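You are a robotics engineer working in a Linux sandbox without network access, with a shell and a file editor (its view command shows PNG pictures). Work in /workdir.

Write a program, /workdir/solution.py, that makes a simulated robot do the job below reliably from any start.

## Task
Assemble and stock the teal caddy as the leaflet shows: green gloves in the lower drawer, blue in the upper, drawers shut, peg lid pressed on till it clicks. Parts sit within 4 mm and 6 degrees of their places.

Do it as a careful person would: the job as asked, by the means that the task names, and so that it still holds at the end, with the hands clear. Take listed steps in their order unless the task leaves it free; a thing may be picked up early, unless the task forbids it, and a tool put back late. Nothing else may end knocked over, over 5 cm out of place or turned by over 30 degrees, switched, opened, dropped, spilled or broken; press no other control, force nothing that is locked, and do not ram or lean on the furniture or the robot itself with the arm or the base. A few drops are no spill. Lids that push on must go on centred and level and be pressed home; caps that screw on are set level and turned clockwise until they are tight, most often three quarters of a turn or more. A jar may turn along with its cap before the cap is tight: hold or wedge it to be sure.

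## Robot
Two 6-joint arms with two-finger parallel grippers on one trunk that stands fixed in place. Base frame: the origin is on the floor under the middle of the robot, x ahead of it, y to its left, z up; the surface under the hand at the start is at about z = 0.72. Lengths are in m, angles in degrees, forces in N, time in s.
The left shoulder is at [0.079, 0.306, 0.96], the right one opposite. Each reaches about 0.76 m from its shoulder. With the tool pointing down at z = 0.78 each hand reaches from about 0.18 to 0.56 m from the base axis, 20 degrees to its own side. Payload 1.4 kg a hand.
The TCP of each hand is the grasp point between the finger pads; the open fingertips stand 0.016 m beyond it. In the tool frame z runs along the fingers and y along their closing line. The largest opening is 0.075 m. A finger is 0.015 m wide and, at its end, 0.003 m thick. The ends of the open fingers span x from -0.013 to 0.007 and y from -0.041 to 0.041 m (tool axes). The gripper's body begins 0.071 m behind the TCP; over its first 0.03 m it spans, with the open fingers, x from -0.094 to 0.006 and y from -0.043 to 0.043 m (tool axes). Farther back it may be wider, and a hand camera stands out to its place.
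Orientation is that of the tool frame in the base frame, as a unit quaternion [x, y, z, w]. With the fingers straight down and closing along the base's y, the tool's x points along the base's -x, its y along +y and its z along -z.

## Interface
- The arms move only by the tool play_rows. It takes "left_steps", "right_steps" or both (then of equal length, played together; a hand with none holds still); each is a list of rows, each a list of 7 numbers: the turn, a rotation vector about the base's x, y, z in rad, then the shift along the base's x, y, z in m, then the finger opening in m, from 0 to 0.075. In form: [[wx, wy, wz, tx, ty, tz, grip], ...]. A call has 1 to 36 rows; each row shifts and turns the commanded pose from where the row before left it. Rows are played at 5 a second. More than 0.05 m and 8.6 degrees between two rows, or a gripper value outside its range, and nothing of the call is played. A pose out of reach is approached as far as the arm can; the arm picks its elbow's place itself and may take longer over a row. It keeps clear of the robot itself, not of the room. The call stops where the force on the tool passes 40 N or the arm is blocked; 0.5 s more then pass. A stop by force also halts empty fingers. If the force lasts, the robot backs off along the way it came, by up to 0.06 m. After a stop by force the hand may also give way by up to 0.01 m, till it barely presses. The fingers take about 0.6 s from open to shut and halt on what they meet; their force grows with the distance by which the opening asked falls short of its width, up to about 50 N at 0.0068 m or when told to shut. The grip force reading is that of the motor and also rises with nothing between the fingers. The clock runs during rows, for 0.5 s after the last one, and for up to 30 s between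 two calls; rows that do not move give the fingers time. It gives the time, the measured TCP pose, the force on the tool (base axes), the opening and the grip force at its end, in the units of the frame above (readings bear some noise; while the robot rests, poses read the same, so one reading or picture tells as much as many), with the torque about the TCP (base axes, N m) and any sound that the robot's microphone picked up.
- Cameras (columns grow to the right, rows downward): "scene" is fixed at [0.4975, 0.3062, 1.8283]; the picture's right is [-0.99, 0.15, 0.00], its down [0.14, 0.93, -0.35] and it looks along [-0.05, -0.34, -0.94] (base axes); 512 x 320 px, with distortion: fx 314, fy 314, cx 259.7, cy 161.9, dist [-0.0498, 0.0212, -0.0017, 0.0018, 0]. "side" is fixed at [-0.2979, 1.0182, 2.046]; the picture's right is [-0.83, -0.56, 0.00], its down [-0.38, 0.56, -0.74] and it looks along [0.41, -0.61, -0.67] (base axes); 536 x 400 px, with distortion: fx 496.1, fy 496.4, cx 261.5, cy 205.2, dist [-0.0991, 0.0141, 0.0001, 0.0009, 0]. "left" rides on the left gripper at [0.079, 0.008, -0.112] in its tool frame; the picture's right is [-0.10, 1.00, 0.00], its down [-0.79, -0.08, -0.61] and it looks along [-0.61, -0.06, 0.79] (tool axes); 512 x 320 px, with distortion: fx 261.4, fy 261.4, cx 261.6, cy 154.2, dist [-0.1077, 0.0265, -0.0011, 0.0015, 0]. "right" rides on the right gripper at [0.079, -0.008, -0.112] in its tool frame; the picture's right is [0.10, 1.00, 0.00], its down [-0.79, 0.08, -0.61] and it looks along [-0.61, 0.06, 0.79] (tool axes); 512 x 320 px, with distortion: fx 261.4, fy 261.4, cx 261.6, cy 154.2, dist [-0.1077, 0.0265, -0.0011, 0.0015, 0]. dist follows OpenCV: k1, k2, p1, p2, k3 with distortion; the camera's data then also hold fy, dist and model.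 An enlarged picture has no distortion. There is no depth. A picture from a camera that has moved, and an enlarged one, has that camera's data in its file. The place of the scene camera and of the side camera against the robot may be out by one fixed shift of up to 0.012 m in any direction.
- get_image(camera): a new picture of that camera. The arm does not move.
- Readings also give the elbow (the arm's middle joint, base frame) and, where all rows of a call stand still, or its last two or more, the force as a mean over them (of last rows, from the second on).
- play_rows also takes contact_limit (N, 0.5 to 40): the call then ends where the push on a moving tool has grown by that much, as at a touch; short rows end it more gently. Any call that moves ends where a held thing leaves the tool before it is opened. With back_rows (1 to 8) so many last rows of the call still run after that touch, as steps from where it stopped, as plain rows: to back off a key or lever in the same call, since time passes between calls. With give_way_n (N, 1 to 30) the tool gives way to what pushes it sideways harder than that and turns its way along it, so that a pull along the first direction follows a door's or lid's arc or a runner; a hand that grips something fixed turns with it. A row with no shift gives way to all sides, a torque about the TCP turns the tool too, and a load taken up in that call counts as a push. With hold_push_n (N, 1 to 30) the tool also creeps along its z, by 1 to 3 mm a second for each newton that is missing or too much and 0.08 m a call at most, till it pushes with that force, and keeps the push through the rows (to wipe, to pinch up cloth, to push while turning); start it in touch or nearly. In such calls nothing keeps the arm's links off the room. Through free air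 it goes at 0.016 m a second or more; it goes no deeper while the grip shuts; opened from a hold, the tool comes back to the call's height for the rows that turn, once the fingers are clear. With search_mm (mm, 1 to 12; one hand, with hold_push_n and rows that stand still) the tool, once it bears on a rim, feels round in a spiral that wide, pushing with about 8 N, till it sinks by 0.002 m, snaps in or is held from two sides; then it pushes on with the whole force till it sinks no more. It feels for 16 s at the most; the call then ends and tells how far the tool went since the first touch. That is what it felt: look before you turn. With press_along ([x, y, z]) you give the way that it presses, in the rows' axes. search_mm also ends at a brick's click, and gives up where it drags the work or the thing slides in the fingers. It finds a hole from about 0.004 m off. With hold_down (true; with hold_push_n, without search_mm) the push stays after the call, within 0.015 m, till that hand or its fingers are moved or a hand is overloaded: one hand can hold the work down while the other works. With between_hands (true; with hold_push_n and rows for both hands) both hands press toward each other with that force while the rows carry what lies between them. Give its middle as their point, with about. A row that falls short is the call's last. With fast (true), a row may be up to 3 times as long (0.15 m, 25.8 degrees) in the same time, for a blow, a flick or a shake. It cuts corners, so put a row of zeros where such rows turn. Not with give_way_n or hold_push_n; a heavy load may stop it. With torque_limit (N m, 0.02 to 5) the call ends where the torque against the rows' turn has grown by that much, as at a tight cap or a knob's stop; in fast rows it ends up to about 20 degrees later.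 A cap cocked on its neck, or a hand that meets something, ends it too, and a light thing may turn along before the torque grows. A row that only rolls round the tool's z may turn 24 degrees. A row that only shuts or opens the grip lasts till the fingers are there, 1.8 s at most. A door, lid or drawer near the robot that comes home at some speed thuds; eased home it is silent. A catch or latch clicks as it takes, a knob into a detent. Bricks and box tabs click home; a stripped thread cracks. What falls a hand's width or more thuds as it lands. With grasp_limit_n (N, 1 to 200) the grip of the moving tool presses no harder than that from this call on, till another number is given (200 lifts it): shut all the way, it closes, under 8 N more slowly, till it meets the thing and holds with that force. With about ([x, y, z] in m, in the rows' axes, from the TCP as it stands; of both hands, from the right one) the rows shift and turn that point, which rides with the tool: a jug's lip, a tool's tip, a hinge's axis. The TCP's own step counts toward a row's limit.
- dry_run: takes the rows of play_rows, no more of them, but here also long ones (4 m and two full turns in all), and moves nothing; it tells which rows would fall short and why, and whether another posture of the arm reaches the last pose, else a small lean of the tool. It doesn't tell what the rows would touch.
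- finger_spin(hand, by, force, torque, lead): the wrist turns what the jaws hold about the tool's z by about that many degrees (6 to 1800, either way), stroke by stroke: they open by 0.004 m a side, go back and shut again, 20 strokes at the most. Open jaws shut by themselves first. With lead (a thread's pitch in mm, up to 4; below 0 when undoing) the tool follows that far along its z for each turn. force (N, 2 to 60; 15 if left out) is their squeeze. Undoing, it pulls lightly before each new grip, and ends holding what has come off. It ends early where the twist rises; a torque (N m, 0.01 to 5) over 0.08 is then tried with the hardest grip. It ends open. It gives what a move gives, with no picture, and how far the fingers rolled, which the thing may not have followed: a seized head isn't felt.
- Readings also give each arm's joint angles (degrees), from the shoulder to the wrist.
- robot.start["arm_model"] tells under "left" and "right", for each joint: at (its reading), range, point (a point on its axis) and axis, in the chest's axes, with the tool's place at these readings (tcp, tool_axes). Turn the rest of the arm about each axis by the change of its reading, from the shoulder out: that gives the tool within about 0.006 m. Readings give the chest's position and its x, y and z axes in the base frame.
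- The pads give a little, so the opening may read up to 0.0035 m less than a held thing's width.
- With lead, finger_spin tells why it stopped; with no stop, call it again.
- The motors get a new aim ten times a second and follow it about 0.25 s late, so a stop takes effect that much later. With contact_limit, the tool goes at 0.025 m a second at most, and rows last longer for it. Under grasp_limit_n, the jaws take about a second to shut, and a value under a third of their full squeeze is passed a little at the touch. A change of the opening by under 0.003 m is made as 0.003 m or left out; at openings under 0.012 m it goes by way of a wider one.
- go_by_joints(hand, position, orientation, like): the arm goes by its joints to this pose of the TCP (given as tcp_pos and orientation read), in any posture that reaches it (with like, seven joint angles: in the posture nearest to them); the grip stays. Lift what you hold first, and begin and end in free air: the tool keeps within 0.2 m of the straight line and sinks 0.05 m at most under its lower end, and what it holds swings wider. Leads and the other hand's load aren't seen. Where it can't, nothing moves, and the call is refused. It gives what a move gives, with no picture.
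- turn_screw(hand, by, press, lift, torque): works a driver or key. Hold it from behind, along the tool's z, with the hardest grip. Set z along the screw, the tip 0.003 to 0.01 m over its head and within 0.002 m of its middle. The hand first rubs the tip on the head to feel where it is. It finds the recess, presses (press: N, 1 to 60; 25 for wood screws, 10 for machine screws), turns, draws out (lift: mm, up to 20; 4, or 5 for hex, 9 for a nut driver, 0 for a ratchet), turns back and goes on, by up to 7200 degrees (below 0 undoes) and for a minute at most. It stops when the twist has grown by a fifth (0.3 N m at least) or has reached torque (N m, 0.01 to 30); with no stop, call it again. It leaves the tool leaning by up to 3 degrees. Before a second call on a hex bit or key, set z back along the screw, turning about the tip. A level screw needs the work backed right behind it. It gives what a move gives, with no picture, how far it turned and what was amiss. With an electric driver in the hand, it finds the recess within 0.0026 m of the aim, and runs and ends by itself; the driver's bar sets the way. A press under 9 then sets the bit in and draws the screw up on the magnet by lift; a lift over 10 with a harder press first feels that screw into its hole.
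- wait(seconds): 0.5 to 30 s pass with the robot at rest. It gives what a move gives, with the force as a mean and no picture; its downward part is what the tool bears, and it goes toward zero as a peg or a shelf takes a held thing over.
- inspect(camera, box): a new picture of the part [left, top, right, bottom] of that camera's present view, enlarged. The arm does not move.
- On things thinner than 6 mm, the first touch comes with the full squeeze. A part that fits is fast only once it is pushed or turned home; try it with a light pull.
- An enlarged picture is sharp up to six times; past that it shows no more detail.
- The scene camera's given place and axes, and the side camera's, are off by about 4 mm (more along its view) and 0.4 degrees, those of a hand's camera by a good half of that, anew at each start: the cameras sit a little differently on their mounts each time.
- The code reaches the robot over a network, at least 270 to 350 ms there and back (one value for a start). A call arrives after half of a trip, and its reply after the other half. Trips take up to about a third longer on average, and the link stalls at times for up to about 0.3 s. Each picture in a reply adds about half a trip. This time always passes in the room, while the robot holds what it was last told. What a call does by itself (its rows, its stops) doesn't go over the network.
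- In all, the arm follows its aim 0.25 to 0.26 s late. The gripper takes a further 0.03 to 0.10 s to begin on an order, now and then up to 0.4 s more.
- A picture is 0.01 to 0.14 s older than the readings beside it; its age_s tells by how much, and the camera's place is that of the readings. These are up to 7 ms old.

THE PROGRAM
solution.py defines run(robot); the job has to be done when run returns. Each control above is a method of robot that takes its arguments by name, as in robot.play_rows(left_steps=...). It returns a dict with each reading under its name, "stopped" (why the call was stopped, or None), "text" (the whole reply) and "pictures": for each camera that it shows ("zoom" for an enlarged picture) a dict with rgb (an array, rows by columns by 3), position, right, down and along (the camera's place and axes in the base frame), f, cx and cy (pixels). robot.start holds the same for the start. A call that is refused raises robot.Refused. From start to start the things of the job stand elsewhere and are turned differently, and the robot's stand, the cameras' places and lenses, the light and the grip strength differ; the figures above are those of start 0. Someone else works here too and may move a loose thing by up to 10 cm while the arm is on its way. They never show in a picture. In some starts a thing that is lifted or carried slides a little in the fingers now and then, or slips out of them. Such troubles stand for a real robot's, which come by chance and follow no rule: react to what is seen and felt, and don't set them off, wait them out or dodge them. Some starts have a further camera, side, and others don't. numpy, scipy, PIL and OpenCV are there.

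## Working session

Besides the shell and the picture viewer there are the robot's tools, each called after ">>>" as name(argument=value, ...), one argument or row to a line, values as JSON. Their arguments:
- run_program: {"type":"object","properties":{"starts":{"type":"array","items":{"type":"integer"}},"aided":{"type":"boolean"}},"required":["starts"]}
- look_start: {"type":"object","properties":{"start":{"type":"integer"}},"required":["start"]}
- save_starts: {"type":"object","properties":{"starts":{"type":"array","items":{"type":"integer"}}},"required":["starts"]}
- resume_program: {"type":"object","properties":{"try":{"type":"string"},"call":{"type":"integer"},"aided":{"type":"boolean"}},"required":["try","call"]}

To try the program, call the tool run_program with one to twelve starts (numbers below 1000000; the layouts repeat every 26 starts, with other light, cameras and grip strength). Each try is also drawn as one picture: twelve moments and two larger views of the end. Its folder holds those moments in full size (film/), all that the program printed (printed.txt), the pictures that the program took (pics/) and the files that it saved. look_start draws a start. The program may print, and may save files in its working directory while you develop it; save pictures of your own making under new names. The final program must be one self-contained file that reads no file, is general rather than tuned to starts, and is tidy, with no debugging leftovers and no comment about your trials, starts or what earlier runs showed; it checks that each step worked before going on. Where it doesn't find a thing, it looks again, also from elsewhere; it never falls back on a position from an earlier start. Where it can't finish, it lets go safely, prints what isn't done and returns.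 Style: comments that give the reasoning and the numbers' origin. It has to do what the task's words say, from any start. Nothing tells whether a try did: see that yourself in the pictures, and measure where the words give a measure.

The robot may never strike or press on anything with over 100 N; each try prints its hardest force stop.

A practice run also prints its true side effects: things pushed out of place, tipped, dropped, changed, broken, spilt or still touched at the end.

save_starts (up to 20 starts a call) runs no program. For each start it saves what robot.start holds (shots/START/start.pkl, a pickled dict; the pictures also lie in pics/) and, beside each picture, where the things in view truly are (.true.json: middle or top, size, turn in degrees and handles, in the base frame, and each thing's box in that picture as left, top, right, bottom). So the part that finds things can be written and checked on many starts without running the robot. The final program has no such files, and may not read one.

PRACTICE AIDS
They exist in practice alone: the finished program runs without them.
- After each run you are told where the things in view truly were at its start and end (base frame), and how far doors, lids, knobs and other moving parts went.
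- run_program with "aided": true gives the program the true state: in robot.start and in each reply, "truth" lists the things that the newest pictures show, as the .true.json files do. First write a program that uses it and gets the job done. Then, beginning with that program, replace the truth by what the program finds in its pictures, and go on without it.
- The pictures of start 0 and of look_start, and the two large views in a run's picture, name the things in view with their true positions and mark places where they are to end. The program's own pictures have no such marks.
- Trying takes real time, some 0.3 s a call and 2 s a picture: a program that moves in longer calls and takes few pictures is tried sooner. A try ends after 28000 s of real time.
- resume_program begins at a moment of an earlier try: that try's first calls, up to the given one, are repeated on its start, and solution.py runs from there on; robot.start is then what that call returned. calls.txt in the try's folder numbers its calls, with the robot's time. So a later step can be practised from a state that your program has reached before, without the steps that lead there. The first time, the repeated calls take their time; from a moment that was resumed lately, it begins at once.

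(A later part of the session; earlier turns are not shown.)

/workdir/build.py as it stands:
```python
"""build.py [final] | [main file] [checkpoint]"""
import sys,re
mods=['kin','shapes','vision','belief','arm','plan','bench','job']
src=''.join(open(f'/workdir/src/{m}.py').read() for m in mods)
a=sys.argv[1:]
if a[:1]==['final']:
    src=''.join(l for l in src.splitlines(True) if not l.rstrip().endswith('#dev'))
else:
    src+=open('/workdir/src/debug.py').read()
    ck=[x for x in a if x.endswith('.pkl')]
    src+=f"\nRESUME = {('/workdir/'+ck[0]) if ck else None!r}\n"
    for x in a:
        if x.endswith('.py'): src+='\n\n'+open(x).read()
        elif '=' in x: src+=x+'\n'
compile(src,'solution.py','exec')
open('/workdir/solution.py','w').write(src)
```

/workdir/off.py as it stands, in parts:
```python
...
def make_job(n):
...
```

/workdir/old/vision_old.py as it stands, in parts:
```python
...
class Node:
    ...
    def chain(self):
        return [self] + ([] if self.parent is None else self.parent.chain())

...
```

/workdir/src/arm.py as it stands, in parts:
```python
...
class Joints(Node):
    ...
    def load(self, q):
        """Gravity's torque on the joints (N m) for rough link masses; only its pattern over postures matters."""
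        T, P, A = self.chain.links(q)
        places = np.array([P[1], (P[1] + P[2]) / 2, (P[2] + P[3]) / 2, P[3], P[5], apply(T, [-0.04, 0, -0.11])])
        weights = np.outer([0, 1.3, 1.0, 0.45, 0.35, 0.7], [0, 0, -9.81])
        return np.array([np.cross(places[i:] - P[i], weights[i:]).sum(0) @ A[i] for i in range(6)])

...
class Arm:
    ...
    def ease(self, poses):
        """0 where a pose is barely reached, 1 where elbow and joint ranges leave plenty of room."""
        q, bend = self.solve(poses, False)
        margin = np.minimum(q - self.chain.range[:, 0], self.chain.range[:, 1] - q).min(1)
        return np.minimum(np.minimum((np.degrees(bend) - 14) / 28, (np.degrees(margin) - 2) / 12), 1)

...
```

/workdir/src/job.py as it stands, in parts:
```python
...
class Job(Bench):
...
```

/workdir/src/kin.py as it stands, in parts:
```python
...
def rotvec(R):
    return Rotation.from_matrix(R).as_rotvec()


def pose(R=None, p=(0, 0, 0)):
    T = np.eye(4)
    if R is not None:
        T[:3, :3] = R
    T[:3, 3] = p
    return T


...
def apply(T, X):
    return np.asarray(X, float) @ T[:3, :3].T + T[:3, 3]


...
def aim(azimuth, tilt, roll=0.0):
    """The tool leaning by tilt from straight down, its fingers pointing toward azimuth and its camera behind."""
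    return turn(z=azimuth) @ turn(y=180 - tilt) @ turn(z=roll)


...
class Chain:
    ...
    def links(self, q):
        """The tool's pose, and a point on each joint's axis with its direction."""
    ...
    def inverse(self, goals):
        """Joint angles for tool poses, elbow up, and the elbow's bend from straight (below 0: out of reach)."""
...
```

```bash
cd /workdir && cut -c1-250 runs/018_start21/log.txt | awk '/checkpoint the lower drawer/{p=1} p'; echo; cut -c1-250 runs/018_start14/log.txt | awk '/checkpoint the lower drawer/{p=1} p'
```

```text
[143] checkpoint the lower drawer real 457 s, cpu 44 s {'play_rows': array([ 69.  , 299.58, 715.  ]), 'get_image': array([46.  , 60.95,  0.  ]), 'inspect': array([28.  , 37.94,  0.  ])}
[143] plan the lower drawer left 1.23 turn 0.00 last [0. 0. 0.] at [-94.   0.  26.] azimuth 0.00 tilt 35.00
[144]   r tcp [ 200.62 -447.59  960.78] lag [0.25 1.74 0.75] F [0.3, 0.6, -0.2] op 13.00 
[145]   l tcp [474.95 326.13 796.33] lag [0.09 0.31 1.  ] F [-2.7, 0.5, 0.6] op 27.00 
[146] look left hand:0.78/180 drawer:0.69/90 blue:0.04/23 drawer:0.73/128 caddy:0.92/65
[147]   l tcp [475.62 326.25 770.12] lag [0.35 0.13 0.06] F [0.7, -0.5, 0.3] op 27.00 
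[148] look left hand:0.77/180 drawer:0.66/67 blue:0.33/35 green:0.02/37 drawer:0.82/93 caddy:0.87/33
[149]   l tcp [474.76 325.23 750.47] lag [-0.86 -0.66  0.44] F [1.8, 0.9, -0.2] op 27.00 
[150]   l tcp [474.46 326.21 750.07] lag [-0.3  1.  -0.4] F [0.5, 0.2, -0.4] op 9.00 
[151]   l tcp [297.22  65.86 820.6 ] lag [-1.74  1.87 43.2 ] F [-0.7, 1.0, -0.3] op 9.00 
[152] look left hand:0.77/164 tape:0.92/118 long:0.79/15 blue:0.69/104 green:0.64/27 drawer:0.63/32 red:0.85/28 lid:0.87/60 caddy:0.89/70 drawer:0.76/32
[152]   at [-163.55    1.74   66.21    0.26    0.41   -0.2 ] in hand [ 3.28 -0.01 -0.73 -0.02  0.38  0.  ] [(387, 61, 815, -90.0, 1), (565, 193, 746, -90.0, 0)]
[153]   l tcp [295.96  66.28 819.16] lag [-4.9   2.41 59.83] F [-0.6, 0.1, -0.3] op 9.00 
[154] look left hand:0.77/162 tape:0.95/113 long:0.78/15 blue:0.69/106 green:0.65/27 drawer:0.65/36 red:0.84/30 lid:0.87/61 caddy:0.90/69 drawer:0.76/33
[154]   at [-163.35    1.09   64.05    0.11    0.73   -0.64] in hand [ 3.8   0.03 -0.81 -0.01  0.35  0.02] [(386, 60, 813, -90.0, 1), (565, 193, 746, -90.0, 0)]
[155]   l tcp [294.69  65.98 820.1 ] lag [-4.77  2.27 60.62] F [0.4, -0.3, 0.2] op 9.00 
[156] look left hand:0.78/163 tape:0.92/116 long:0.79/15 blue:0.70/105 green:0.66/28 drawer:0.63/35 red:0.87/30 lid:0.88/60 caddy:0.88/70 drawer:0.77/32
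[156]   at [-163.67    2.29   64.54   -0.18    0.83   -0.35] in hand [ 3.98  0.03 -0.85 -0.    0.32  0.03] [(385, 61, 813, -90.0, 1), (565, 193, 746, -90.0, 0)]
[157]   l tcp [293.43  68.1  819.21] lag [-5.32  5.04 59.53] F [-0.4, -0.5, 0.2] op 9.00 
[158] look left hand:0.77/163 tape:0.92/126 long:0.79/15 blue:0.69/106 green:0.67/32 drawer:0.63/31 red:0.81/29 lid:0.86/61 caddy:0.88/72 drawer:0.75/30
[158]   at [-165.1     4.05   63.38   -0.01    0.97   -0.19] in hand [ 4.08  0.03 -0.88 -0.01  0.3   0.04] [(384, 63, 812, -90.0, 1), (565, 193, 746, -90.0, 0)]
[159]   l tcp [291.34  68.75 818.35] lag [-7.26  5.42 58.53] F [0.4, -0.4, -0.6] op 9.00 
[160] look left hand:0.78/163 tape:0.90/130 long:0.81/17 blue:0.69/104 green:0.67/33 drawer:0.68/33 red:0.82/30 lid:0.86/61 caddy:0.88/72 drawer:0.78/29
[160]   at [-166.18    5.62   62.28    0.3     1.17   -0.11] in hand [ 4.27  0.05 -0.98 -0.01  0.29  0.04] [(382, 64, 811, -89.0, 1), (565, 193, 746, -90.0, 0)]
[161]   l tcp [294.75  69.97 819.37] lag [-25.23   6.3   59.52] F [0.1, 0.1, 0.2] op 9.00 
[162] look left hand:0.77/163 tape:0.93/137 long:0.76/16 blue:0.69/106 green:0.68/33 drawer:0.65/31 red:0.85/27 lid:0.83/61 caddy:0.90/75 drawer:0.76/31
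[162]   at [-163.68    4.96   63.79   -0.05    0.79   -0.28] in hand [ 4.17  0.02 -0.95 -0.01  0.32  0.03] [(385, 63, 813, -90.0, 1), (565, 193, 746, -90.0, 0)]
[163]   l tcp [277.86  71.64 826.59] lag [-20.31   8.37  66.59] F [-0.4, 0.1, 0.0] op 9.00 
[164] look left hand:0.78/163 tape:0.93/102 long:0.79/15 blue:0.71/100 green:0.72/52 drawer:0.66/26 red:0.88/31 lid:0.86/55 caddy:0.91/68 drawer:0.75/32
[164]   at [-179.9     9.57   70.36    0.68    1.1     0.13] in hand [ 4.13  0.02 -0.95  0.    0.34  0.03] [(369, 67, 819, -89.0, 1), (565, 193, 746, -90.0, 0)]
[165]   l tcp [272.    80.99 818.61] lag [-25.85  17.79  58.56] F [0.4, -1.1, -1.0] op 9.00 
[166] look left hand:0.77/163 tape:0.75/111 long:0.80/19 blue:0.69/96 green:0.76/62 drawer:0.81/21 red:0.85/29 lid:0.88/59 caddy:0.92/70 drawer:0.77/30
[166]   at [-186.59   16.76   62.08    0.57    1.39   -0.05] in hand [ 4.15  0.   -0.96 -0.    0.34  0.03] [(362, 75, 811, -89.0, 2), (565, 193, 746, -90.0, 0)]
[167]   l tcp [269.87  82.85 819.18] lag [-28.14  18.93  59.12] F [0.2, -1.1, -1.2] op 9.00 
[168] look left hand:0.77/163 tape:0.60/111 long:0.81/19 blue:0.63/95 green:0.66/65 drawer:0.84/21 red:0.86/30 lid:0.85/60 caddy:0.89/68 drawer:0.77/31
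[168]   at [-188.37   18.49   62.54    0.5     1.32    0.13] in hand [ 4.14 -0.02 -0.99 -0.01  0.36  0.03] [(360, 77, 811, -89.0, 2), (565, 193, 746, -90.0, 0)]
[169]   l tcp [267.37  86.7  819.31] lag [-30.62  22.15  59.18] F [0.9, -0.6, -1.2] op 9.00 
[170] look left hand:0.77/163 tape:0.20/112 long:0.80/19 blue:0.36/93 green:0.46/64 drawer:0.79/21 red:0.85/28 lid:0.86/62 caddy:0.87/69 drawer:0.75/32
[170]   at [-190.92   23.     62.7     0.5     1.31    0.03] in hand [ 4.21 -0.03 -1.02 -0.    0.36  0.03] [(358, 81, 811, -89.0, 2), (565, 193, 746, -90.0, 0)]
[171]   l tcp [268.31  88.66 819.64] lag [-51.7   24.18  59.54] F [-0.1, -0.7, -1.5] op 9.00 
[172] look left hand:0.77/163 tape:0.33/112 long:0.80/19 blue:0.39/94 green:0.52/65 drawer:0.81/21 red:0.85/28 lid:0.84/62 caddy:0.88/69 drawer:0.79/33
[172]   at [-189.9    24.86   63.09    0.54    1.28    0.02] in hand [ 4.19 -0.05 -1.02  0.    0.36  0.03] [(359, 83, 812, -89.0, 2), (565, 193, 746, -90.0, 0)]
[173]   l tcp [264.07  85.57 829.34] lag [-33.67  21.74  69.05] F [0.4, -0.7, -0.7] op 9.00 
[174] look left hand:0.77/163 tape:0.94/115 long:0.81/17 blue:0.73/92 green:0.78/68 drawer:0.71/20 red:0.88/31 lid:0.82/56 caddy:0.92/69 drawer:0.78/32
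[174]   at [-193.25   22.49   71.58    0.53    1.86    0.02] in hand [ 4.18 -0.06 -1.03  0.01  0.37  0.04] [(355, 81, 820, -89.0, 2), (565, 193, 746, -90.0, 0)]
[175]   l tcp [220.7  126.94 829.89] lag [-76.45  63.39  69.59] F [1.8, -0.3, -0.7] op 9.00 
[176] look left hand:0.59/163 tape:0.03/68 long:0.80/20 blue:0.02/63 green:0.02/79 red:0.47/28 lid:0.63/57 caddy:0.63/73 drawer:0.58/36
[176]   at [-235.8    64.06   74.14    0.03    0.74    0.42] in hand [ 4.5  -0.09 -0.95  0.    0.37  0.02] [(312, 122, 823, -89.0, 1), (565, 193, 746, -90.0, 0)]
[177]   l tcp [180.58 159.08 832.68] lag [-116.26   95.14   72.43] F [0.0, 0.0, 0.0] op 9.00 
[178] look left hand:0.41/168 tape:0.02/25 long:0.81/20 blue:0.03/26 green:0.01/67 brown:0.00/18 red:0.27/28 lid:0.01/54 caddy:0.23/74 drawer:0.40/40
[178] TROUBLE the drawer is not where it was
[178] checkpoint end real 582 s, cpu 53 s {'play_rows': array([  88.  ,  398.78, 1070.  ]), 'get_image': array([62.  , 78.89,  0.  ]), 'inspect': array([28.  , 37.94,  0.  ])}

[137] checkpoint the lower drawer real 424 s, cpu 42 s {'play_rows': array([ 65. , 269.4, 634. ]), 'get_image': array([45.  , 60.18,  0.  ]), 'inspect': array([27.  , 38.74,  0.  ])}
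[137] plan the lower drawer left 1.23 turn 0.00 last [0. 0. 0.] at [-92.   0.  26.] azimuth 0.00 tilt 40.00
[138]   r tcp [ 200.2  -447.77  957.66] lag [ 0.71  2.7  -2.78] F [-0.2, -0.1, 0.9] op 13.00 
[139]   l tcp [482.32 186.54 794.41] lag [ 0.31  0.13 -0.58] F [0.2, -0.9, 0.8] op 27.30 
[140] look left hand:0.79/183 drawer:0.65/93 drawer:0.76/133 caddy:0.80/131
[141]   l tcp [482.36 187.66 769.69] lag [ 0.02  0.59 -0.52] F [-3.0, 0.3, 2.0] op 27.30 
[142] look left hand:0.79/183 blue:0.14/45 drawer:0.71/42 drawer:0.82/94 caddy:0.77/59
[143]   l tcp [480.68 186.84 751.19] lag [-2.   -0.37  1.04] F [-0.8, 0.5, 0.7] op 27.30 
[144]   l tcp [484.01 186.46 751.57] lag [ 1.26 -0.74  1.49] F [1.0, 0.6, 1.3] op 27.30 
[145]   l tcp [484.02 187.46 749.89] lag [ 1.25  0.26 -0.2 ] F [0.4, 0.0, 0.8] op 27.30 
[146]   l tcp [483.71 187.95 749.5 ] lag [-0.3  0.5 -0.4] F [0.4, 0.3, -0.3] op 9.30 
[147]   l tcp [305.64  55.55 830.04] lag [-3.35  1.54 54.48] F [0.1, 0.2, 0.4] op 9.30 
[148] look left hand:0.72/172 tape:0.93/128 blue:0.65/109 long:0.76/15 green:0.61/23 drawer:0.74/63 red:0.82/27 caddy:0.77/85 lid:0.85/62 drawer:0.79/63
[148]   at [-164.58    2.97   76.17    0.95    0.63   -0.63] in hand [ 0.76 -0.12  1.43  0.1  -0.15 -0.07] [(565, 320, 746, -90.0, 0), (388, 62, 824, -90.0, 1)]
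[149]   l tcp [305.88  57.28 828.68] lag [-5.16  5.07 71.87] F [-0.8, -1.0, 0.2] op 9.30 
[150] look left hand:0.72/179 tape:0.93/129 blue:0.65/109 long:0.74/15 green:0.59/23 drawer:0.76/61 red:0.81/28 caddy:0.82/86 lid:0.86/62 drawer:0.80/62
[150]   at [-164.24    2.55   74.75    0.82    0.81   -0.9 ] in hand [ 1.8  -0.13  1.27  0.18 -0.22 -0.09] [(565, 320, 746, -90.0, 0), (387, 62, 823, -91.0, 1)]
[151]   l tcp [302.96  59.77 828.15] lag [-6.91  7.54 70.98] F [0.2, -0.5, 0.5] op 9.30 
[152] look left hand:0.72/180 tape:0.95/134 blue:0.64/109 long:0.79/15 green:0.63/28 drawer:0.78/58 red:0.84/29 caddy:0.87/88 lid:0.87/63 drawer:0.77/59
[152]   at [-166.41    5.33   73.85    1.08    0.97   -0.65] in hand [ 2.11 -0.07  1.2   0.23 -0.24 -0.07] [(565, 320, 746, -90.0, 0), (385, 65, 822, -90.0, 2)]
[153]   l tcp [301.85  60.9  828.36] lag [-7.72  8.01 71.01] F [-0.4, 0.0, 0.3] op 9.30 
[154] look left hand:0.74/180 tape:0.94/136 blue:0.66/109 long:0.75/15 green:0.66/31 drawer:0.79/57 red:0.82/27 caddy:0.87/88 lid:0.85/63 drawer:0.75/59
[154]   at [-167.64    6.61   74.02    0.98    0.86   -0.72] in hand [ 2.13 -0.04  1.28  0.27 -0.3  -0.06] [(565, 320, 746, -90.0, 0), (383, 66, 822, -90.0, 1)]
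[155]   l tcp [299.62  62.11 826.75] lag [-9.76  9.69 69.28] F [1.0, -0.3, 1.0] op 9.30 
[156] look left hand:0.74/179 tape:0.92/136 blue:0.67/109 long:0.74/15 green:0.65/31 drawer:0.79/55 red:0.84/29 caddy:0.80/88 lid:0.86/66 drawer:0.57/60
[156]   at [-169.15    7.73   71.43    1.08    1.54   -0.63] in hand [ 3.22 -0.    1.17  0.28 -0.01 -0.04] [(565, 320, 746, -90.0, 0), (381, 67, 820, -90.0, 2)]
[157]   l tcp [300.57  66.4  826.88] lag [-30.17  13.36  69.6 ] F [0.1, -0.4, -0.4] op 9.30 
[158] look left hand:0.72/181 tape:0.94/135 blue:0.68/111 long:0.76/17 green:0.67/36 drawer:0.79/56 red:0.84/26 caddy:0.79/100 lid:0.87/68 drawer:0.57/59
[158]   at [-168.05   12.21   71.36    1.52    1.72   -0.73] in hand [ 3.51 -0.01  1.17  0.28  0.11 -0.03] [(565, 320, 746, -90.0, 0), (382, 71, 820, -91.0, 2)]
[159]   l tcp [287.18  65.75 836.93] lag [-20.93  13.19  79.7 ] F [-0.3, 0.2, -0.4] op 9.30 
[160] look left hand:0.74/182 tape:0.96/121 blue:0.65/104 long:0.79/15 green:0.71/55 drawer:0.75/57 red:0.85/30 caddy:0.85/91 lid:0.86/60 drawer:0.74/58
[160]   at [-181.21   12.52   81.41    1.65    1.51   -0.65] in hand [ 2.74 -0.04  1.19  0.31 -0.13 -0.05] [(565, 320, 746, -90.0, 0), (369, 71, 830, -90.0, 2)]
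[161]   l tcp [269.86  90.61 827.05] lag [-38.66  38.26  69.31] F [0.7, -0.6, -0.6] op 9.30 
[162] look left hand:0.68/179 tape:0.06/114 blue:0.05/96 long:0.77/19 green:0.06/79 drawer:0.77/50 red:0.49/27 caddy:0.71/69 lid:0.76/67 drawer:0.62/39
[162]   at [-197.78   37.7    71.41    1.32    1.95   -0.28] in hand [ 3.39 -0.02  1.29  0.31  0.12 -0.04] [(565, 320, 746, -90.0, 0), (352, 97, 820, -90.0, 2)]
[163]   l tcp [268.05  93.19 827.46] lag [-39.72  40.82  70.26] F [0.2, -0.1, -0.4] op 9.30 
[164] look left hand:0.69/182 tape:0.04/112 blue:0.04/96 long:0.76/19 green:0.04/80 drawer:0.77/50 red:0.48/27 caddy:0.72/74 lid:0.71/67 drawer:0.57/39
[164]   at [-199.39   40.35   71.7     1.19    1.96   -0.22] in hand [ 3.84  0.01  1.3   0.3   0.15 -0.03] [(565, 320, 746, -90.0, 0), (350, 99, 821, -90.0, 2)]
[165]   l tcp [262.84  99.97 827.16] lag [-44.46  47.63  70.01] F [0.6, 0.8, -1.1] op 9.30 
[166] look left hand:0.58/182 tape:0.06/107 blue:0.04/89 long:0.76/19 green:0.07/82 drawer:0.69/48 red:0.40/26 caddy:0.39/73 lid:0.20/66 drawer:0.49/39
[166] TROUBLE the caddy is not where it was
[166] checkpoint end real 513 s, cpu 49 s {'play_rows': array([ 82.  , 338.13, 910.  ]), 'get_image': array([57. , 73.8,  0. ]), 'inspect': array([27.  , 38.74,  0.  ])}
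```

```bash
cd /workdir && ls runs/018_start21/film | head -20; sed -n '150,156p' runs/018_start21/calls.txt | cut -c1-300; python3 - <<'EOF'
import pickle
f=open('/workdir/runs/018_start21/replies.pkl','rb')
while True:
    try: n,name,kw,r=pickle.load(f)
    except EOFError: break
    if n in (151,153): print(n,name,r['text'][:1500]); print({k:v for k,v in r.items() if k.startswith('left')})
EOF
```

```text
00_0s.png
01_32s.png
02_59s.png
03_84s.png
04_101s.png
05_126s.png
06_149s.png
07_179s.png
08_218s.png
09_257s.png
10_302s.png
11_354s.png
150 290.2 s play_rows
151 296.4 s play_rows
152 296.7 s get_image
153 299.1 s play_rows
154 299.3 s get_image
155 301.5 s play_rows
156 301.8 s get_image
151 play_rows clock: 296.4
left_tcp_pos: [0.3029, 0.0549, 0.8261]
left_orientation: [-0.036, 0.949, -0.01, 0.313]
left_ft_force: [-0.7, 1.0, -0.3]
left_moment: [0.0, 0.04, 0.01]
left_opening: 0.009
left_grasp_force: 58.1
left_joint angles: [53.5, 13.1, 0.0, 131.1, 12.2, 118.7, 51.7]
left_elbow: [0.1071, 0.2361, 1.217]
left hand out of reach, approached as far as the arm can: row 26 (row 26: the arm would meet the robot's body; short by 0.012 m and 0.0 degrees)
right_tcp_pos: [0.2052, -0.4642, 0.9649]
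right_orientation: [0.378, 0.919, -0.037, 0.11]
right_ft_force: [-0.1, -0.1, 0.6]
right_moment: [0.03, 0.02, 0.02]
right_opening: 0.013
right_grasp_force: 0.1
right_joint angles: [-49.1, -14.3, 0.0, 119.6, 61.5, 88.1, -4.2]
right_elbow: [0.03, -0.2661, 1.2158]
left joints allow a turn about the tool's z of: [180.0, -60.0]
chest position: [0.0001, -0.0001, 0.96]
chest axes: [[1.0, 0.0, 0.0], [0.0, 1.0, 0.0], [0.0, 0.0, 1.0]]
{'left_tcp_pos': [0.3029, 0.0549, 0.8261], 'left_orientation': [-0.036, 0.949, -0.01, 0.313], 'left_ft_force': [-0.7, 1.0, -0.3], 'left_moment': [0.0, 0.04, 0.01], 'left_opening': 0.009, 'left_grasp_force': 58.1, 'left_joint angles': [53.5, 13.1, 0.0, 131.1, 12.2, 118.7, 51.7], 'left_elbow': [0.1071, 0.2361, 1.217], 'left hand out of reach, approached as far as the arm can': "row 26 (row 26: the arm would meet the robot's body; short by 0.012 m and 0.0 degrees)", "left joints allow a turn about the tool's z of": [180.0, -60.0]}
153 play_rows clock: 299.1
left_tcp_pos: [0.302, 0.0548, 0.8247]
left_orientation: [-0.033, 0.95, -0.012, 0.311]
left_ft_force: [-0.6, 0.1, -0.3]
left_moment: [-0.01, 0.06, -0.01]
left_opening: 0.009
left_grasp_force: 57.9
left_joint angles: [53.5, 13.1, 0.0, 131.3, 11.8, 118.2, 51.4]
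left_elbow: [0.108, 0.236, 1.2171]
left hand out of reach, approached as far as the arm can: row 4 (row 4: the arm would meet the robot's body; short by 0.004 m and 0.0 degrees)
right_tcp_pos: [0.2051, -0.4642, 0.9649]
right_orientation: [0.378, 0.919, -0.037, 0.11]
right_ft_force: [-0.4, 0.2, 0.3]
right_moment: [0.03, 0.0, 0.01]
right_opening: 0.013
right_grasp_force: 0.1
right_joint angles: [-49.1, -14.3, 0.0, 119.6, 61.5, 88.1, -4.2]
right_elbow: [0.03, -0.2661, 1.2158]
left joints allow a turn about the tool's z of: [180.0, -60.0]
chest position: [0.0001, -0.0001, 0.96]
chest axes: [[1.0, 0.0, 0.0], [0.0, 1.0, 0.0], [0.0, 0.0, 1.0]]
{'left_tcp_pos': [0.302, 0.0548, 0.8247], 'left_orientation': [-0.033, 0.95, -0.012, 0.311], 'left_ft_force': [-0.6, 0.1, -0.3], 'left_moment': [-0.01, 0.06, -0.01], 'left_opening': 0.009, 'left_grasp_force': 57.9, 'left_joint angles': [53.5, 13.1, 0.0, 131.3, 11.8, 118.2, 51.4], 'left_elbow': [0.108, 0.236, 1.2171], 'left hand out of reach, approached as far as the arm can': "row 4 (row 4: the arm would meet the robot's body; short by 0.004 m and 0.0 degrees)", "left joints allow a turn about the tool's z of": [180.0, -60.0]}
```

View /workdir/start0/pics/000_side.png

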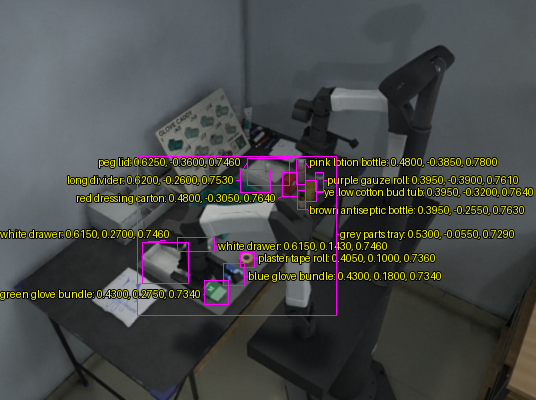

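```bash
cd /workdir && cat > t/b.py <<'EOF'
def run(robot):
    job = Job(robot); rng = np.random.default_rng(0); out = []
    for arm in job.arms:
        side = 1 if arm.hand == 'left' else -1
        for call in range(160):
            poses = []
            az, tilt = rng.uniform(-70, 70), rng.uniform(0, 60)
            p = np.array([rng.uniform(0.3, 0.4), side * rng.uniform(-0.1, 0.5), rng.uniform(0.72, 1.0)])
            for k in range(30):
                poses.append(pose(None, p - (0.007 * k, 0, 0)) @ aim(az, tilt))
            if arm.ease(poses[:8]).min() < 0:
                continue
            rows, A = [], arm.chain.tool
            for T in poses:
                rows.append([*rotvec(T[:3, :3] @ A[:3, :3].T), *(T[:3, 3] - A[:3, 3]), 0.02]); A = T
            try:
                r = robot.dry_run(**{arm.hand + '_steps': np.array(rows).tolist()})
            except robot.Refused as e:
                print('refused', e); continue
            out.append((arm.hand, poses, r['text']))
            if len(out) < 3: print(az, tilt, p, r['text'][:1200])
    pickle.dump(out, open('dry.pkl', 'wb'))
EOF
python3 build.py t/b.py
```

```text
(no output)
```

>>> run_program(
  starts=[21],
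)

```text
start 21: the program ran to its end; ended at 80 s after 286 calls; force stops 0; side effects: none; picture: runs/019_start21/film.png
truly, at the start (base frame, m): long divider middle [0.57, -0.21, 0.753], turned 0.0 degrees; short divider middle [0.405, -0.07, 0.747], turned -90.0 degrees; short divider middle [0.405, -0.112, 0.747], turned -90.0 degrees; short divider middle [0.405, -0.154, 0.747], turned -90.0 degrees; white drawer middle [0.565, 0.32, 0.746], turned -90.0 degrees; white drawer middle [0.565, 0.193, 0.746], turned -90.0 degrees; green glove bundle middle [0.38, 0.325, 0.734], turned -90.0 degrees; blue glove bundle middle [0.38, 0.23, 0.734], turned -90.0 degrees; plaster tape roll middle [0.355, 0.15, 0.736], turned -90.0 degrees; pink lotion bottle middle [0.43, -0.335, 0.78], turned -90.0 degrees; red dressing carton middle [0.43, -0.255, 0.764], turned -90.0 degrees; brown antiseptic bottle middle [0.345, -0.205, 0.763], turned -90.0 degrees; yellow cotton bud tub middle [0.345, -0.27, 0.764], turned -90.0 degrees; purple gauze roll middle [0.345, -0.34, 0.761], turned -90.0 degrees; peg lid middle [0.575, -0.31, 0.746], turned -90.0 degrees; grey parts tray middle [0.48, -0.005, 0.729], turned -90.0 degrees
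truly, at the end (base frame, m): long divider middle [0.57, -0.21, 0.753], turned 0.0 degrees; short divider middle [0.405, -0.07, 0.747], turned -90.0 degrees; short divider middle [0.405, -0.112, 0.747], turned -90.0 degrees; short divider middle [0.405, -0.154, 0.747], turned -90.0 degrees; white drawer middle [0.565, 0.32, 0.746], turned -90.0 degrees; white drawer middle [0.565, 0.193, 0.746], turned -90.0 degrees; green glove bundle middle [0.38, 0.325, 0.734], turned -90.0 degrees; blue glove bundle middle [0.38, 0.23, 0.734], turned -90.0 degrees; plaster tape roll middle [0.355, 0.15, 0.736], turned -90.0 degrees; pink lotion bottle middle [0.43, -0.335, 0.78], turned -90.0 degrees; red dressing carton middle [0.43, -0.255, 0.764], turned -90.0 degrees; brown antiseptic bottle middle [0.345, -0.205, 0.763], turned -90.0 degrees; yellow cotton bud tub middle [0.345, -0.27, 0.764], turned -90.0 degrees; purple gauze roll middle [0.345, -0.34, 0.761], turned -90.0 degrees; peg lid middle [0.575, -0.31, 0.746], turned -90.0 degrees; grey parts tray middle [0.48, -0.005, 0.729], turned -90.0 degrees
19.17463622500361 16.18720282583222 [ 0.3  -0.09  0.95] every row is in reach
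57.78578081888104 36.398146546030794 [0.37 0.23 0.98] left hand would fall short: row 25, 26, 27, 28, 29, 30 (row 25: joint 4 at its end (1 is at the shoulder); short by 0.007 m and 0.0 degrees; no clear posture reaches the last pose from here; it does with the tool turned by [-14.0, -2.0, -6.0] degrees about the base axes)
```

```bash
cd /workdir && cat > /tmp/d1.py <<'EOF'
import sys; sys.path.insert(0,'/workdir')
from off import *
import re,collections
D=pickle.load(open('/workdir/runs/019_start21/dry.pkl','rb'))
job=make_job(12)
c=collections.Counter(); B=[]
for hand,poses,text in D:
    m=re.search(r'\(row (\d+): ([^;]*); short by ([\d.]+) m',text)
    why=m.group(2) if m else text[:30]; c[why]+=1
    if m and 'meet' in why:
        k=int(m.group(1))-1; T=poses[k]; arm=job.arms[hand=='right']
        B.append((hand,k,float(m.group(3)),T,why))
print(c)
for hand,k,short,T,why in sorted(B,key=lambda b:b[3][2,3]):
    arm=job.arms[hand=='right']
    cam=apply(T,(0.085,0,-0.115)); P=arm.chain.links(arm.chain.inverse(T)[0][0])[1]
    print(hand[0],k,short,'tcp',(T[:3,3]*1000).round(),'az %.0f tilt %.0f'%(math.degrees(math.atan2(T[1,2],T[0,2])),math.degrees(math.acos(-T[2,2]))),'cam',(cam*1000).round(),'j4',(P[3]*1000).round(),'j6',(P[5]*1000).round(),why[19:])
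EOF
python3 /tmp/d1.py | cut -c1-170 | awk 'NR==1 || NR%2==0'
```

```text
Counter({"the arm would meet the robot's body": 169, 'every row is in reach': 56, 'the arm would meet the other arm': 40, 'joint 6 at its end (1 is at the shoulder)': 15,
l 0 0.077 tcp [311. 144. 720.] az -12 tilt 32 cam [181. 171. 771.] j4 [230. 176. 948.] j6 [279. 151. 854.] the robot's body
r 10 0.003 tcp [ 269. -306.  724.] az -37 tilt 10 cam [ 186. -243.  822.] j4 [ 268. -313.  969.] j6 [ 284. -318.  861.] the robot's body
r 0 0.034 tcp [398.  55. 727.] az -21 tilt 2 cam [314.  87. 838.] j4 [432.  41. 969.] j6 [434.  41. 860.] the other arm
l 12 0.01 tcp [281.  20. 730.] az -32 tilt 34 cam [166.  91. 778.] j4 [211.  82. 955.] j6 [249.  39. 863.] the robot's body
r 3 0.003 tcp [ 308. -174.  733.] az -3 tilt 33 cam [ 175. -167.  783.] j4 [ 226. -190.  962.] j6 [ 274. -172.  867.] the robot's body
l 18 0.007 tcp [254.  38. 735.] az -49 tilt 27 cam [170. 135. 798.] j4 [210.  93. 969.] j6 [240.  54. 871.] the robot's body
r 14 0.009 tcp [ 235. -235.  736.] az -51 tilt 48 cam [ 145. -125.  748.] j4 [ 185. -150.  951.] j6 [ 191. -182.  855.] the robot's body
l 10 0.005 tcp [278.  54. 740.] az 45 tilt 35 cam [182. -42. 786.] j4 [242.   1. 975.] j6 [250.  26. 873.] the robot's body
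r 6 0.003 tcp [ 308. -276.  742.] az -20 tilt 34 cam [ 182. -230.  789.] j4 [ 219. -264.  968.] j6 [ 274. -263.  875.] the robot's body
r 19 0.008 tcp [ 221. -266.  743.] az -68 tilt 10 cam [ 182. -170.  842.] j4 [ 223. -280.  988.] j6 [ 229. -285.  880.] the robot's body
r 0 0.021 tcp [337. -43. 745.] az -28 tilt 28 cam [223.  18. 806.] j4 [296. -31. 985.] j6 [317. -32. 881.] the other arm
r 14 0.004 tcp [ 250. -265.  746.] az -22 tilt 0 cam [ 172. -232.  861.] j4 [ 291. -282.  986.] j6 [ 291. -282.  877.] the robot's body
l 17 0.009 tcp [275. 119. 750.] az 24 tilt 12 cam [178.  75. 844.] j4 [277. 127. 995.] j6 [290. 126. 887.] the robot's body
r 14 0.007 tcp [ 284. -239.  754.] az 34 tilt 32 cam [ 174. -313.  807.] j4 [ 206. -273.  983.] j6 [ 258. -257.  889.] the robot's body
r 7 0.009 tcp [ 269. -188.  757.] az -36 tilt 52 cam [ 152. -105.  762.] j4 [ 184. -129.  968.] j6 [ 207. -144.  873.] the robot's body
l 20 0.004 tcp [236. 408. 758.] az -35 tilt 46 cam [120. 490. 776.] j4 [164. 463. 979.] j6 [183. 445. 881.] the robot's body
l 14 0.009 tcp [275. 186. 762.] az -24 tilt 15 cam [172. 230. 851.] j4 [ 258.  194. 1005.] j6 [283. 182. 900.] the robot's body
l 4 0.008 tcp [273. -33. 765.] az -41 tilt 37 cam [170.  57. 807.] j4 [204.  46. 986.] j6 [241.  -5. 897.] the robot's body
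l 11 0.008 tcp [250. 131. 769.] az -53 tilt 37 cam [167. 240. 809.] j4 [176. 209. 988.] j6 [224. 166. 900.] the robot's body
r 23 0.004 tcp [ 228. -468.  771.] az 1 tilt 57 cam [  85. -470.  762.] j4 [ 103. -442.  966.] j6 [ 141. -470.  879.] the robot's body
l 19 0.008 tcp [244. 201. 771.] az 61 tilt 26 cam [182.  89. 837.] j4 [ 232.  167. 1014.] j6 [235. 184. 908.] the robot's body
r 0 0.134 tcp [329.  15. 774.] az -11 tilt 41 cam [191.  40. 806.] j4 [ 244.   11. 1000.] j6 [277.  24. 902.] the other arm
r 13 0.009 tcp [ 307. -324.  775.] az -16 tilt 36 cam [ 176. -287.  818.] j4 [ 205. -305.  996.] j6 [ 268. -313.  907.] the robot's body
r 0 0.03 tcp [302. -34. 778.] az 35 tilt 31 cam [ 195. -110.  834.] j4 [ 240.  -89. 1008.] j6 [278. -51. 913.] the other arm
l 3 0.005 tcp [301. 114. 782.] az -18 tilt 28 cam [177. 153. 843.] j4 [ 237.  147. 1016.] j6 [278. 121. 919.] the robot's body
r 0 0.137 tcp [329.  66. 786.] az 21 tilt 47 cam [197.  15. 802.] j4 [221.  -8. 989.] j6 [268.  42. 908.] the other arm
l 0 0.054 tcp [303.  11. 788.] az -32 tilt 56 cam [181.  86. 781.] j4 [174. 121. 961.] j6 [231.  55. 897.] the robot's body
l 11 0.006 tcp [306. 291. 790.] az 15 tilt 31 cam [178. 258. 845.] j4 [ 224.  283. 1019.] j6 [278. 284. 925.] the robot's body
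l 11 0.008 tcp [235. 409. 792.] az 68 tilt 49 cam [182. 276. 803.] j4 [163. 314. 999.] j6 [209. 344. 911.] the robot's body
r 20 0.005 tcp [ 209. -145.  793.] az -25 tilt 17 cam [104. -97. 879.] j4 [ 199. -147. 1039.] j6 [ 213. -146.  931.] the robot's body
l 28 0.005 tcp [184. 454. 795.] az -3 tilt 14 cam [ 74. 460. 886.] j4 [ 180.  446. 1040.] j6 [195. 454. 932.] the robot's body
l 12 0.01 tcp [224. 292. 797.] az -69 tilt 22 cam [179. 405. 872.] j4 [ 207.  311. 1041.] j6 [221. 299. 935.] the robot's body
l 5 0.008 tcp [288. -25. 801.] az -36 tilt 53 cam [172.  59. 801.] j4 [174.  88. 983.] j6 [224.  21. 914.] the robot's body
l 29 0.009 tcp [196. 452. 801.] az -25 tilt 9 cam [103. 495. 901.] j4 [ 208.  442. 1046.] j6 [216. 442. 938.] the robot's body
r 5 0.004 tcp [ 282. -132.  801.] az 37 tilt 33 cam [ 175. -212.  851.] j4 [ 207. -188. 1027.] j6 [ 255. -153.  935.] the robot's body
r 20 0.009 tcp [ 180. -482.  803.] az 44 tilt 35 cam [  82. -575.  849.] j4 [ 144. -542. 1036.] j6 [ 152. -509.  935.] the robot's body
l 4 0.005 tcp [288. 304. 809.] az 19 tilt 30 cam [164. 262. 867.] j4 [ 212.  292. 1041.] j6 [263. 296. 945.] the robot's body
l 4 0.005 tcp [281. -97. 810.] az -42 tilt 56 cam [175.  -2. 804.] j4 [173.  33. 983.] j6 [218. -41. 920.] the robot's body
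r 14 0.009 tcp [ 223. -456.  812.] az 24 tilt 43 cam [  95. -513.  839.] j4 [ 149. -487. 1038.] j6 [ 171. -479.  938.] the robot's body
l 26 0.009 tcp [206. -65. 814.] az 40 tilt 14 cam [ 121. -136.  904.] j4 [ 209.  -70. 1060.] j6 [213. -58. 952.] the robot's body
r 0 0.064 tcp [379.   9. 815.] az -40 tilt 8 cam [302.  73. 917.] j4 [ 393.   -5. 1060.] j6 [399.  -7. 951.] the other arm
l 15 0.003 tcp [284. 279. 820.] az 47 tilt 47 cam [187. 175. 837.] j4 [ 206.  221. 1037.] j6 [240. 231. 942.] the robot's body
l 24 0.005 tcp [212.  35. 821.] az 42 tilt 19 cam [124. -44. 902.] j4 [ 205.   20. 1067.] j6 [210.  34. 960.] the robot's body
r 18 0.007 tcp [ 269. -290.  823.] az 47 tilt 52 cam [ 171. -394.  828.] j4 [ 174. -354. 1030.] j6 [ 217. -345.  939.] the robot's body
l 21 0.01 tcp [216. 475. 823.] az -12 tilt 49 cam [ 76. 506. 835.] j4 [ 119.  489. 1039.] j6 [147. 490. 942.] the robot's body
r 0 0.135 tcp [396.  29. 826.] az -47 tilt 31 cam [306. 125. 880.] j4 [ 366.   68. 1064.] j6 [375.  51. 960.] the other arm
r 13 0.005 tcp [ 297. -203.  826.] az 3 tilt 37 cam [ 160. -209.  867.] j4 [ 196. -225. 1047.] j6 [ 254. -205.  957.] the robot's body
r 0 0.108 tcp [338.   1. 826.] az 50 tilt 5 cam [278. -71. 934.] j4 [ 354.   20. 1069.] j6 [360.  26. 960.] the other arm
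r 24 0.005 tcp [ 195. -231.  829.] az -36 tilt 2 cam [ 122. -179.  940.] j4 [ 223. -253. 1071.] j6 [ 226. -253.  962.] the robot's body
r 23 0.004 tcp [ 216. -444.  830.] az 55 tilt 28 cam [ 142. -549.  893.] j4 [ 201. -484. 1071.] j6 [ 203. -461.  966.] the robot's body
l 5 0.004 tcp [274. 156. 831.] az -45 tilt 45 cam [174. 255. 853.] j4 [ 168.  241. 1033.] j6 [230. 199. 955.] the robot's body
r 25 0.009 tcp [ 138. -445.  833.] az -40 tilt 8 cam [  61. -381.  935.] j4 [ 149. -451. 1077.] j6 [ 157. -462.  969.] the robot's body
l 18 0.007 tcp [227. 371. 836.] az 36 tilt 30 cam [121. 294. 894.] j4 [ 157.  334. 1067.] j6 [205. 356. 972.] the robot's body
r 15 0.007 tcp [ 202. -405.  837.] az 32 tilt 34 cam [  87. -476.  885.] j4 [ 153. -432. 1074.] j6 [ 171. -424.  970.] the robot's body
l 12 0.008 tcp [270.  80. 838.] az -45 tilt 52 cam [170. 182. 843.] j4 [ 158.  196. 1022.] j6 [217. 134. 954.] the robot's body
l 21 0.007 tcp [188. 212. 839.] az 32 tilt 5 cam [108. 162. 947.] j4 [ 210.  229. 1083.] j6 [216. 229. 974.] the robot's body
r 25 0.003 tcp [216. -78. 840.] az 65 tilt 39 cam [ 158. -203.  877.] j4 [ 159. -176. 1056.] j6 [ 196. -121.  970.] the robot's body
l 17 0.009 tcp [195. -92. 841.] az -29 tilt 34 cam [ 77. -27. 888.] j4 [ 138.  -34. 1071.] j6 [162. -74. 974.] the robot's body
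r 21 0.004 tcp [ 213. -170.  844.] az 59 tilt 41 cam [ 142. -290.  875.] j4 [ 136. -257. 1058.] j6 [ 187. -215.  972.] the robot's body
r 23 0.006 tcp [ 176. -415.  851.] az 14 tilt 9 cam [  77. -440.  952.] j4 [ 188. -407. 1096.] j6 [ 198. -410.  987.] the robot's body
l 15 0.004 tcp [227. 330. 856.] az 37 tilt 37 cam [118. 248. 897.] j4 [ 139.  294. 1080.] j6 [193. 304. 987.] the robot's body
l 26 0.01 tcp [190. 139. 860.] az 47 tilt 1 cam [131.  75. 973.] j4 [ 218.  169. 1101.] j6 [218. 170. 991.] the robot's body
l 29 0.004 tcp [183. 429. 863.] az -27 tilt 16 cam [ 82. 480. 950.] j4 [ 176.  426. 1109.] j6 [ 188.  426. 1001.] the robot's body
r 22 0.009 tcp [ 167. -169.  867.] az 7 tilt 2 cam [  79. -180.  979.] j4 [ 204. -165. 1108.] j6 [ 207. -164.  999.] the robot's body
r 9 0.007 tcp [282. -75. 868.] az 1 tilt 5 cam [187. -76. 975.] j4 [ 307.  -78. 1111.] j6 [ 314.  -74. 1002.] the other arm
l 25 0.006 tcp [222. 303. 869.] az 27 tilt 12 cam [128. 254. 964.] j4 [ 217.  306. 1113.] j6 [ 237.  310. 1006.] the robot's body
r 27 0.008 tcp [ 170. -355.  870.] az 13 tilt 6 cam [  76. -377.  975.] j4 [ 189. -347. 1114.] j6 [ 199. -348. 1005.] the robot's body
r 11 0.004 tcp [ 256. -298.  879.] az -18 tilt 53 cam [ 120. -254.  880.] j4 [ 105. -283. 1065.] j6 [ 182. -274.  993.] the robot's body
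r 24 0.007 tcp [ 143. -213.  879.] az -15 tilt 8 cam [  46. -187.  981.] j4 [ 158. -222. 1124.] j6 [ 167. -220. 1015.] the robot's body
l 27 0.004 tcp [202. 237. 882.] az -47 tilt 24 cam [117. 327. 953.] j4 [ 158.  265. 1121.] j6 [ 193.  246. 1020.] the robot's body
l 22 0.004 tcp [185. 274. 886.] az 25 tilt 33 cam [ 63. 218. 935.] j4 [ 114.  265. 1118.] j6 [ 152.  260. 1019.] the robot's body
l 15 0.006 tcp [215. 237. 887.] az -42 tilt 56 cam [109. 333. 882.] j4 [  83.  304. 1072.] j6 [153. 293. 997.] the robot's body
l 17 0.01 tcp [223. 132. 891.] az -31 tilt 56 cam [100. 204. 886.] j4 [  96.  239. 1067.] j6 [ 151.  174. 1001.] the robot's body
l 26 0.003 tcp [185. 288. 892.] az -66 tilt 7 cam [145. 379. 995.] j4 [ 188.  270. 1137.] j6 [ 196.  264. 1028.] the robot's body
l 20 0.004 tcp [183. 349. 900.] az -7 tilt 24 cam [ 60. 364. 971.] j4 [ 135.  340. 1140.] j6 [ 171.  351. 1038.] the robot's body
r 0 0.036 tcp [315. -56. 901.] az -25 tilt 55 cam [186.   4. 898.] j4 [ 212.  -15. 1107.] j6 [ 241.  -22. 1012.] the other arm
r 23 0.007 tcp [ 172. -242.  903.] az -59 tilt 23 cam [ 109. -136.  976.] j4 [ 163. -219. 1147.] j6 [ 167. -234. 1041.] the robot's body
l 17 0.004 tcp [228. 394. 911.] az 45 tilt 23 cam [140. 307. 982.] j4 [ 184.  363. 1149.] j6 [ 219.  386. 1048.] the robot's body
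r 12 0.008 tcp [ 255. -353.  913.] az -4 tilt 33 cam [ 121. -343.  962.] j4 [ 163. -336. 1138.] j6 [ 220. -350. 1046.] the robot's body
r 26 0.006 tcp [ 167. -370.  916.] az 32 tilt 16 cam [  71. -429. 1003.] j4 [ 158. -366. 1161.] j6 [ 173. -366. 1054.] the robot's body
r 21 0.005 tcp [ 182. -308.  918.] az -68 tilt 10 cam [ 144. -213. 1017.] j4 [ 181. -321. 1163.] j6 [ 190. -328. 1054.] the robot's body
l 20 0.003 tcp [174. 302. 920.] az 50 tilt 15 cam [ 103.  216. 1010.] j4 [ 162.  302. 1165.] j6 [ 180.  309. 1058.] the robot's body
l 25 0.01 tcp [176. 257. 922.] az 52 tilt 19 cam [ 103.  164. 1003.] j4 [ 163.  249. 1168.] j6 [ 175.  256. 1060.] the robot's body
l 19 0.007 tcp [175. 249. 926.] az 23 tilt 40 cam [ 48. 195. 960.] j4 [ 104.  229. 1156.] j6 [ 130.  230. 1055.] the robot's body
l 25 0.005 tcp [221. 455. 930.] az 44 tilt 40 cam [120. 359. 963.] j4 [ 134.  372. 1142.] j6 [ 184.  420. 1058.] the robot's body
r 19 0.009 tcp [ 186. -313.  933.] az 50 tilt 37 cam [  98. -418.  973.] j4 [ 142. -361. 1165.] j6 [ 158. -347. 1063.] the robot's body
r 0 0.091 tcp [394.  33. 935.] az 48 tilt 16 cam [ 319.  -52. 1023.] j4 [ 378.   16. 1178.] j6 [ 398.   38. 1073.] the other arm
r 28 0.008 tcp [ 195. -149.  936.] az 56 tilt 36 cam [ 119. -263.  980.] j4 [ 131. -230. 1157.] j6 [ 172. -183. 1068.] the robot's body
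l 22 0.009 tcp [166. 282. 941.] az 55 tilt 3 cam [ 114.  207. 1051.] j4 [ 184.  311. 1183.] j6 [ 187.  312. 1074.] the robot's body
l 23 0.004 tcp [161. 246. 943.] az -66 tilt 40 cam [105. 373. 976.] j4 [ 117.  310. 1171.] j6 [ 141.  292. 1071.] the robot's body
r 25 0.005 tcp [ 196. -171.  944.] az 54 tilt 33 cam [ 116. -279.  995.] j4 [ 133. -239. 1170.] j6 [ 175. -199. 1078.] the robot's body
r 0 0.018 tcp [ 384. -133.  948.] az -36 tilt 48 cam [269. -49. 961.] j4 [ 295.  -88. 1164.] j6 [ 329.  -92. 1068.] the other arm
r 22 0.006 tcp [ 168. -321.  949.] az -61 tilt 33 cam [ 104. -204. 1000.] j4 [ 134. -278. 1186.] j6 [ 152. -292. 1083.] the robot's body
l 10 0.005 tcp [244. 322. 950.] az 34 tilt 51 cam [126. 242. 956.] j4 [ 118.  279. 1148.] j6 [ 182.  280. 1066.] the robot's body
r 15 0.009 tcp [ 292. -105.  951.] az 28 tilt 12 cam [ 197. -157. 1045.] j4 [ 286. -112. 1195.] j6 [ 305.  -98. 1088.] the other arm
l 19 0.005 tcp [200. 341. 957.] az 35 tilt 28 cam [  93.  267. 1018.] j4 [ 135.  313. 1191.] j6 [ 181.  327. 1093.] the robot's body
r 0 0.024 tcp [327. -29. 958.] az 3 tilt 45 cam [186. -36. 980.] j4 [ 220.  -64. 1170.] j6 [ 266.  -32. 1082.] the other arm
r 25 0.007 tcp [ 202. -412.  961.] az -50 tilt 34 cam [ 116. -308. 1008.] j4 [ 131. -346. 1185.] j6 [ 178. -383. 1094.] the robot's body
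l 29 0.008 tcp [136.  -1. 966.] az 9 tilt 56 cam [ -5. -23. 959.] j4 [  20.  -46. 1163.] j6 [  52.  -14. 1075.] the robot's body
r 0 0.101 tcp [350. -12. 968.] az -41 tilt 38 cam [ 245.   77. 1007.] j4 [ 302.   35. 1201.] j6 [ 316.   17. 1099.] the other arm
r 9 0.004 tcp [ 266. -213.  974.] az 19 tilt 50 cam [ 131. -260.  981.] j4 [ 120. -271. 1161.] j6 [ 197. -237. 1091.] the robot's body
r 0 0.027 tcp [334. -49. 974.] az 1 tilt 39 cam [ 195.  -52. 1010.] j4 [ 241.  -77. 1196.] j6 [ 285.  -50. 1104.] the other arm
r 21 0.008 tcp [ 185. -406.  989.] az -68 tilt 56 cam [ 132. -273.  983.] j4 [ 107. -300. 1183.] j6 [ 154. -328. 1099.] the robot's body
l 27 0.004 tcp [153. 488. 993.] az 67 tilt 51 cam [  99.  356. 1000.] j4 [  86.  345. 1179.] j6 [ 125.  420. 1110.] the robot's body
r 0 0.069 tcp [309. -15. 995.] az 10 tilt 24 cam [ 186.  -37. 1065.] j4 [ 266.  -39. 1235.] j6 [ 296.  -18. 1133.] the other arm
```

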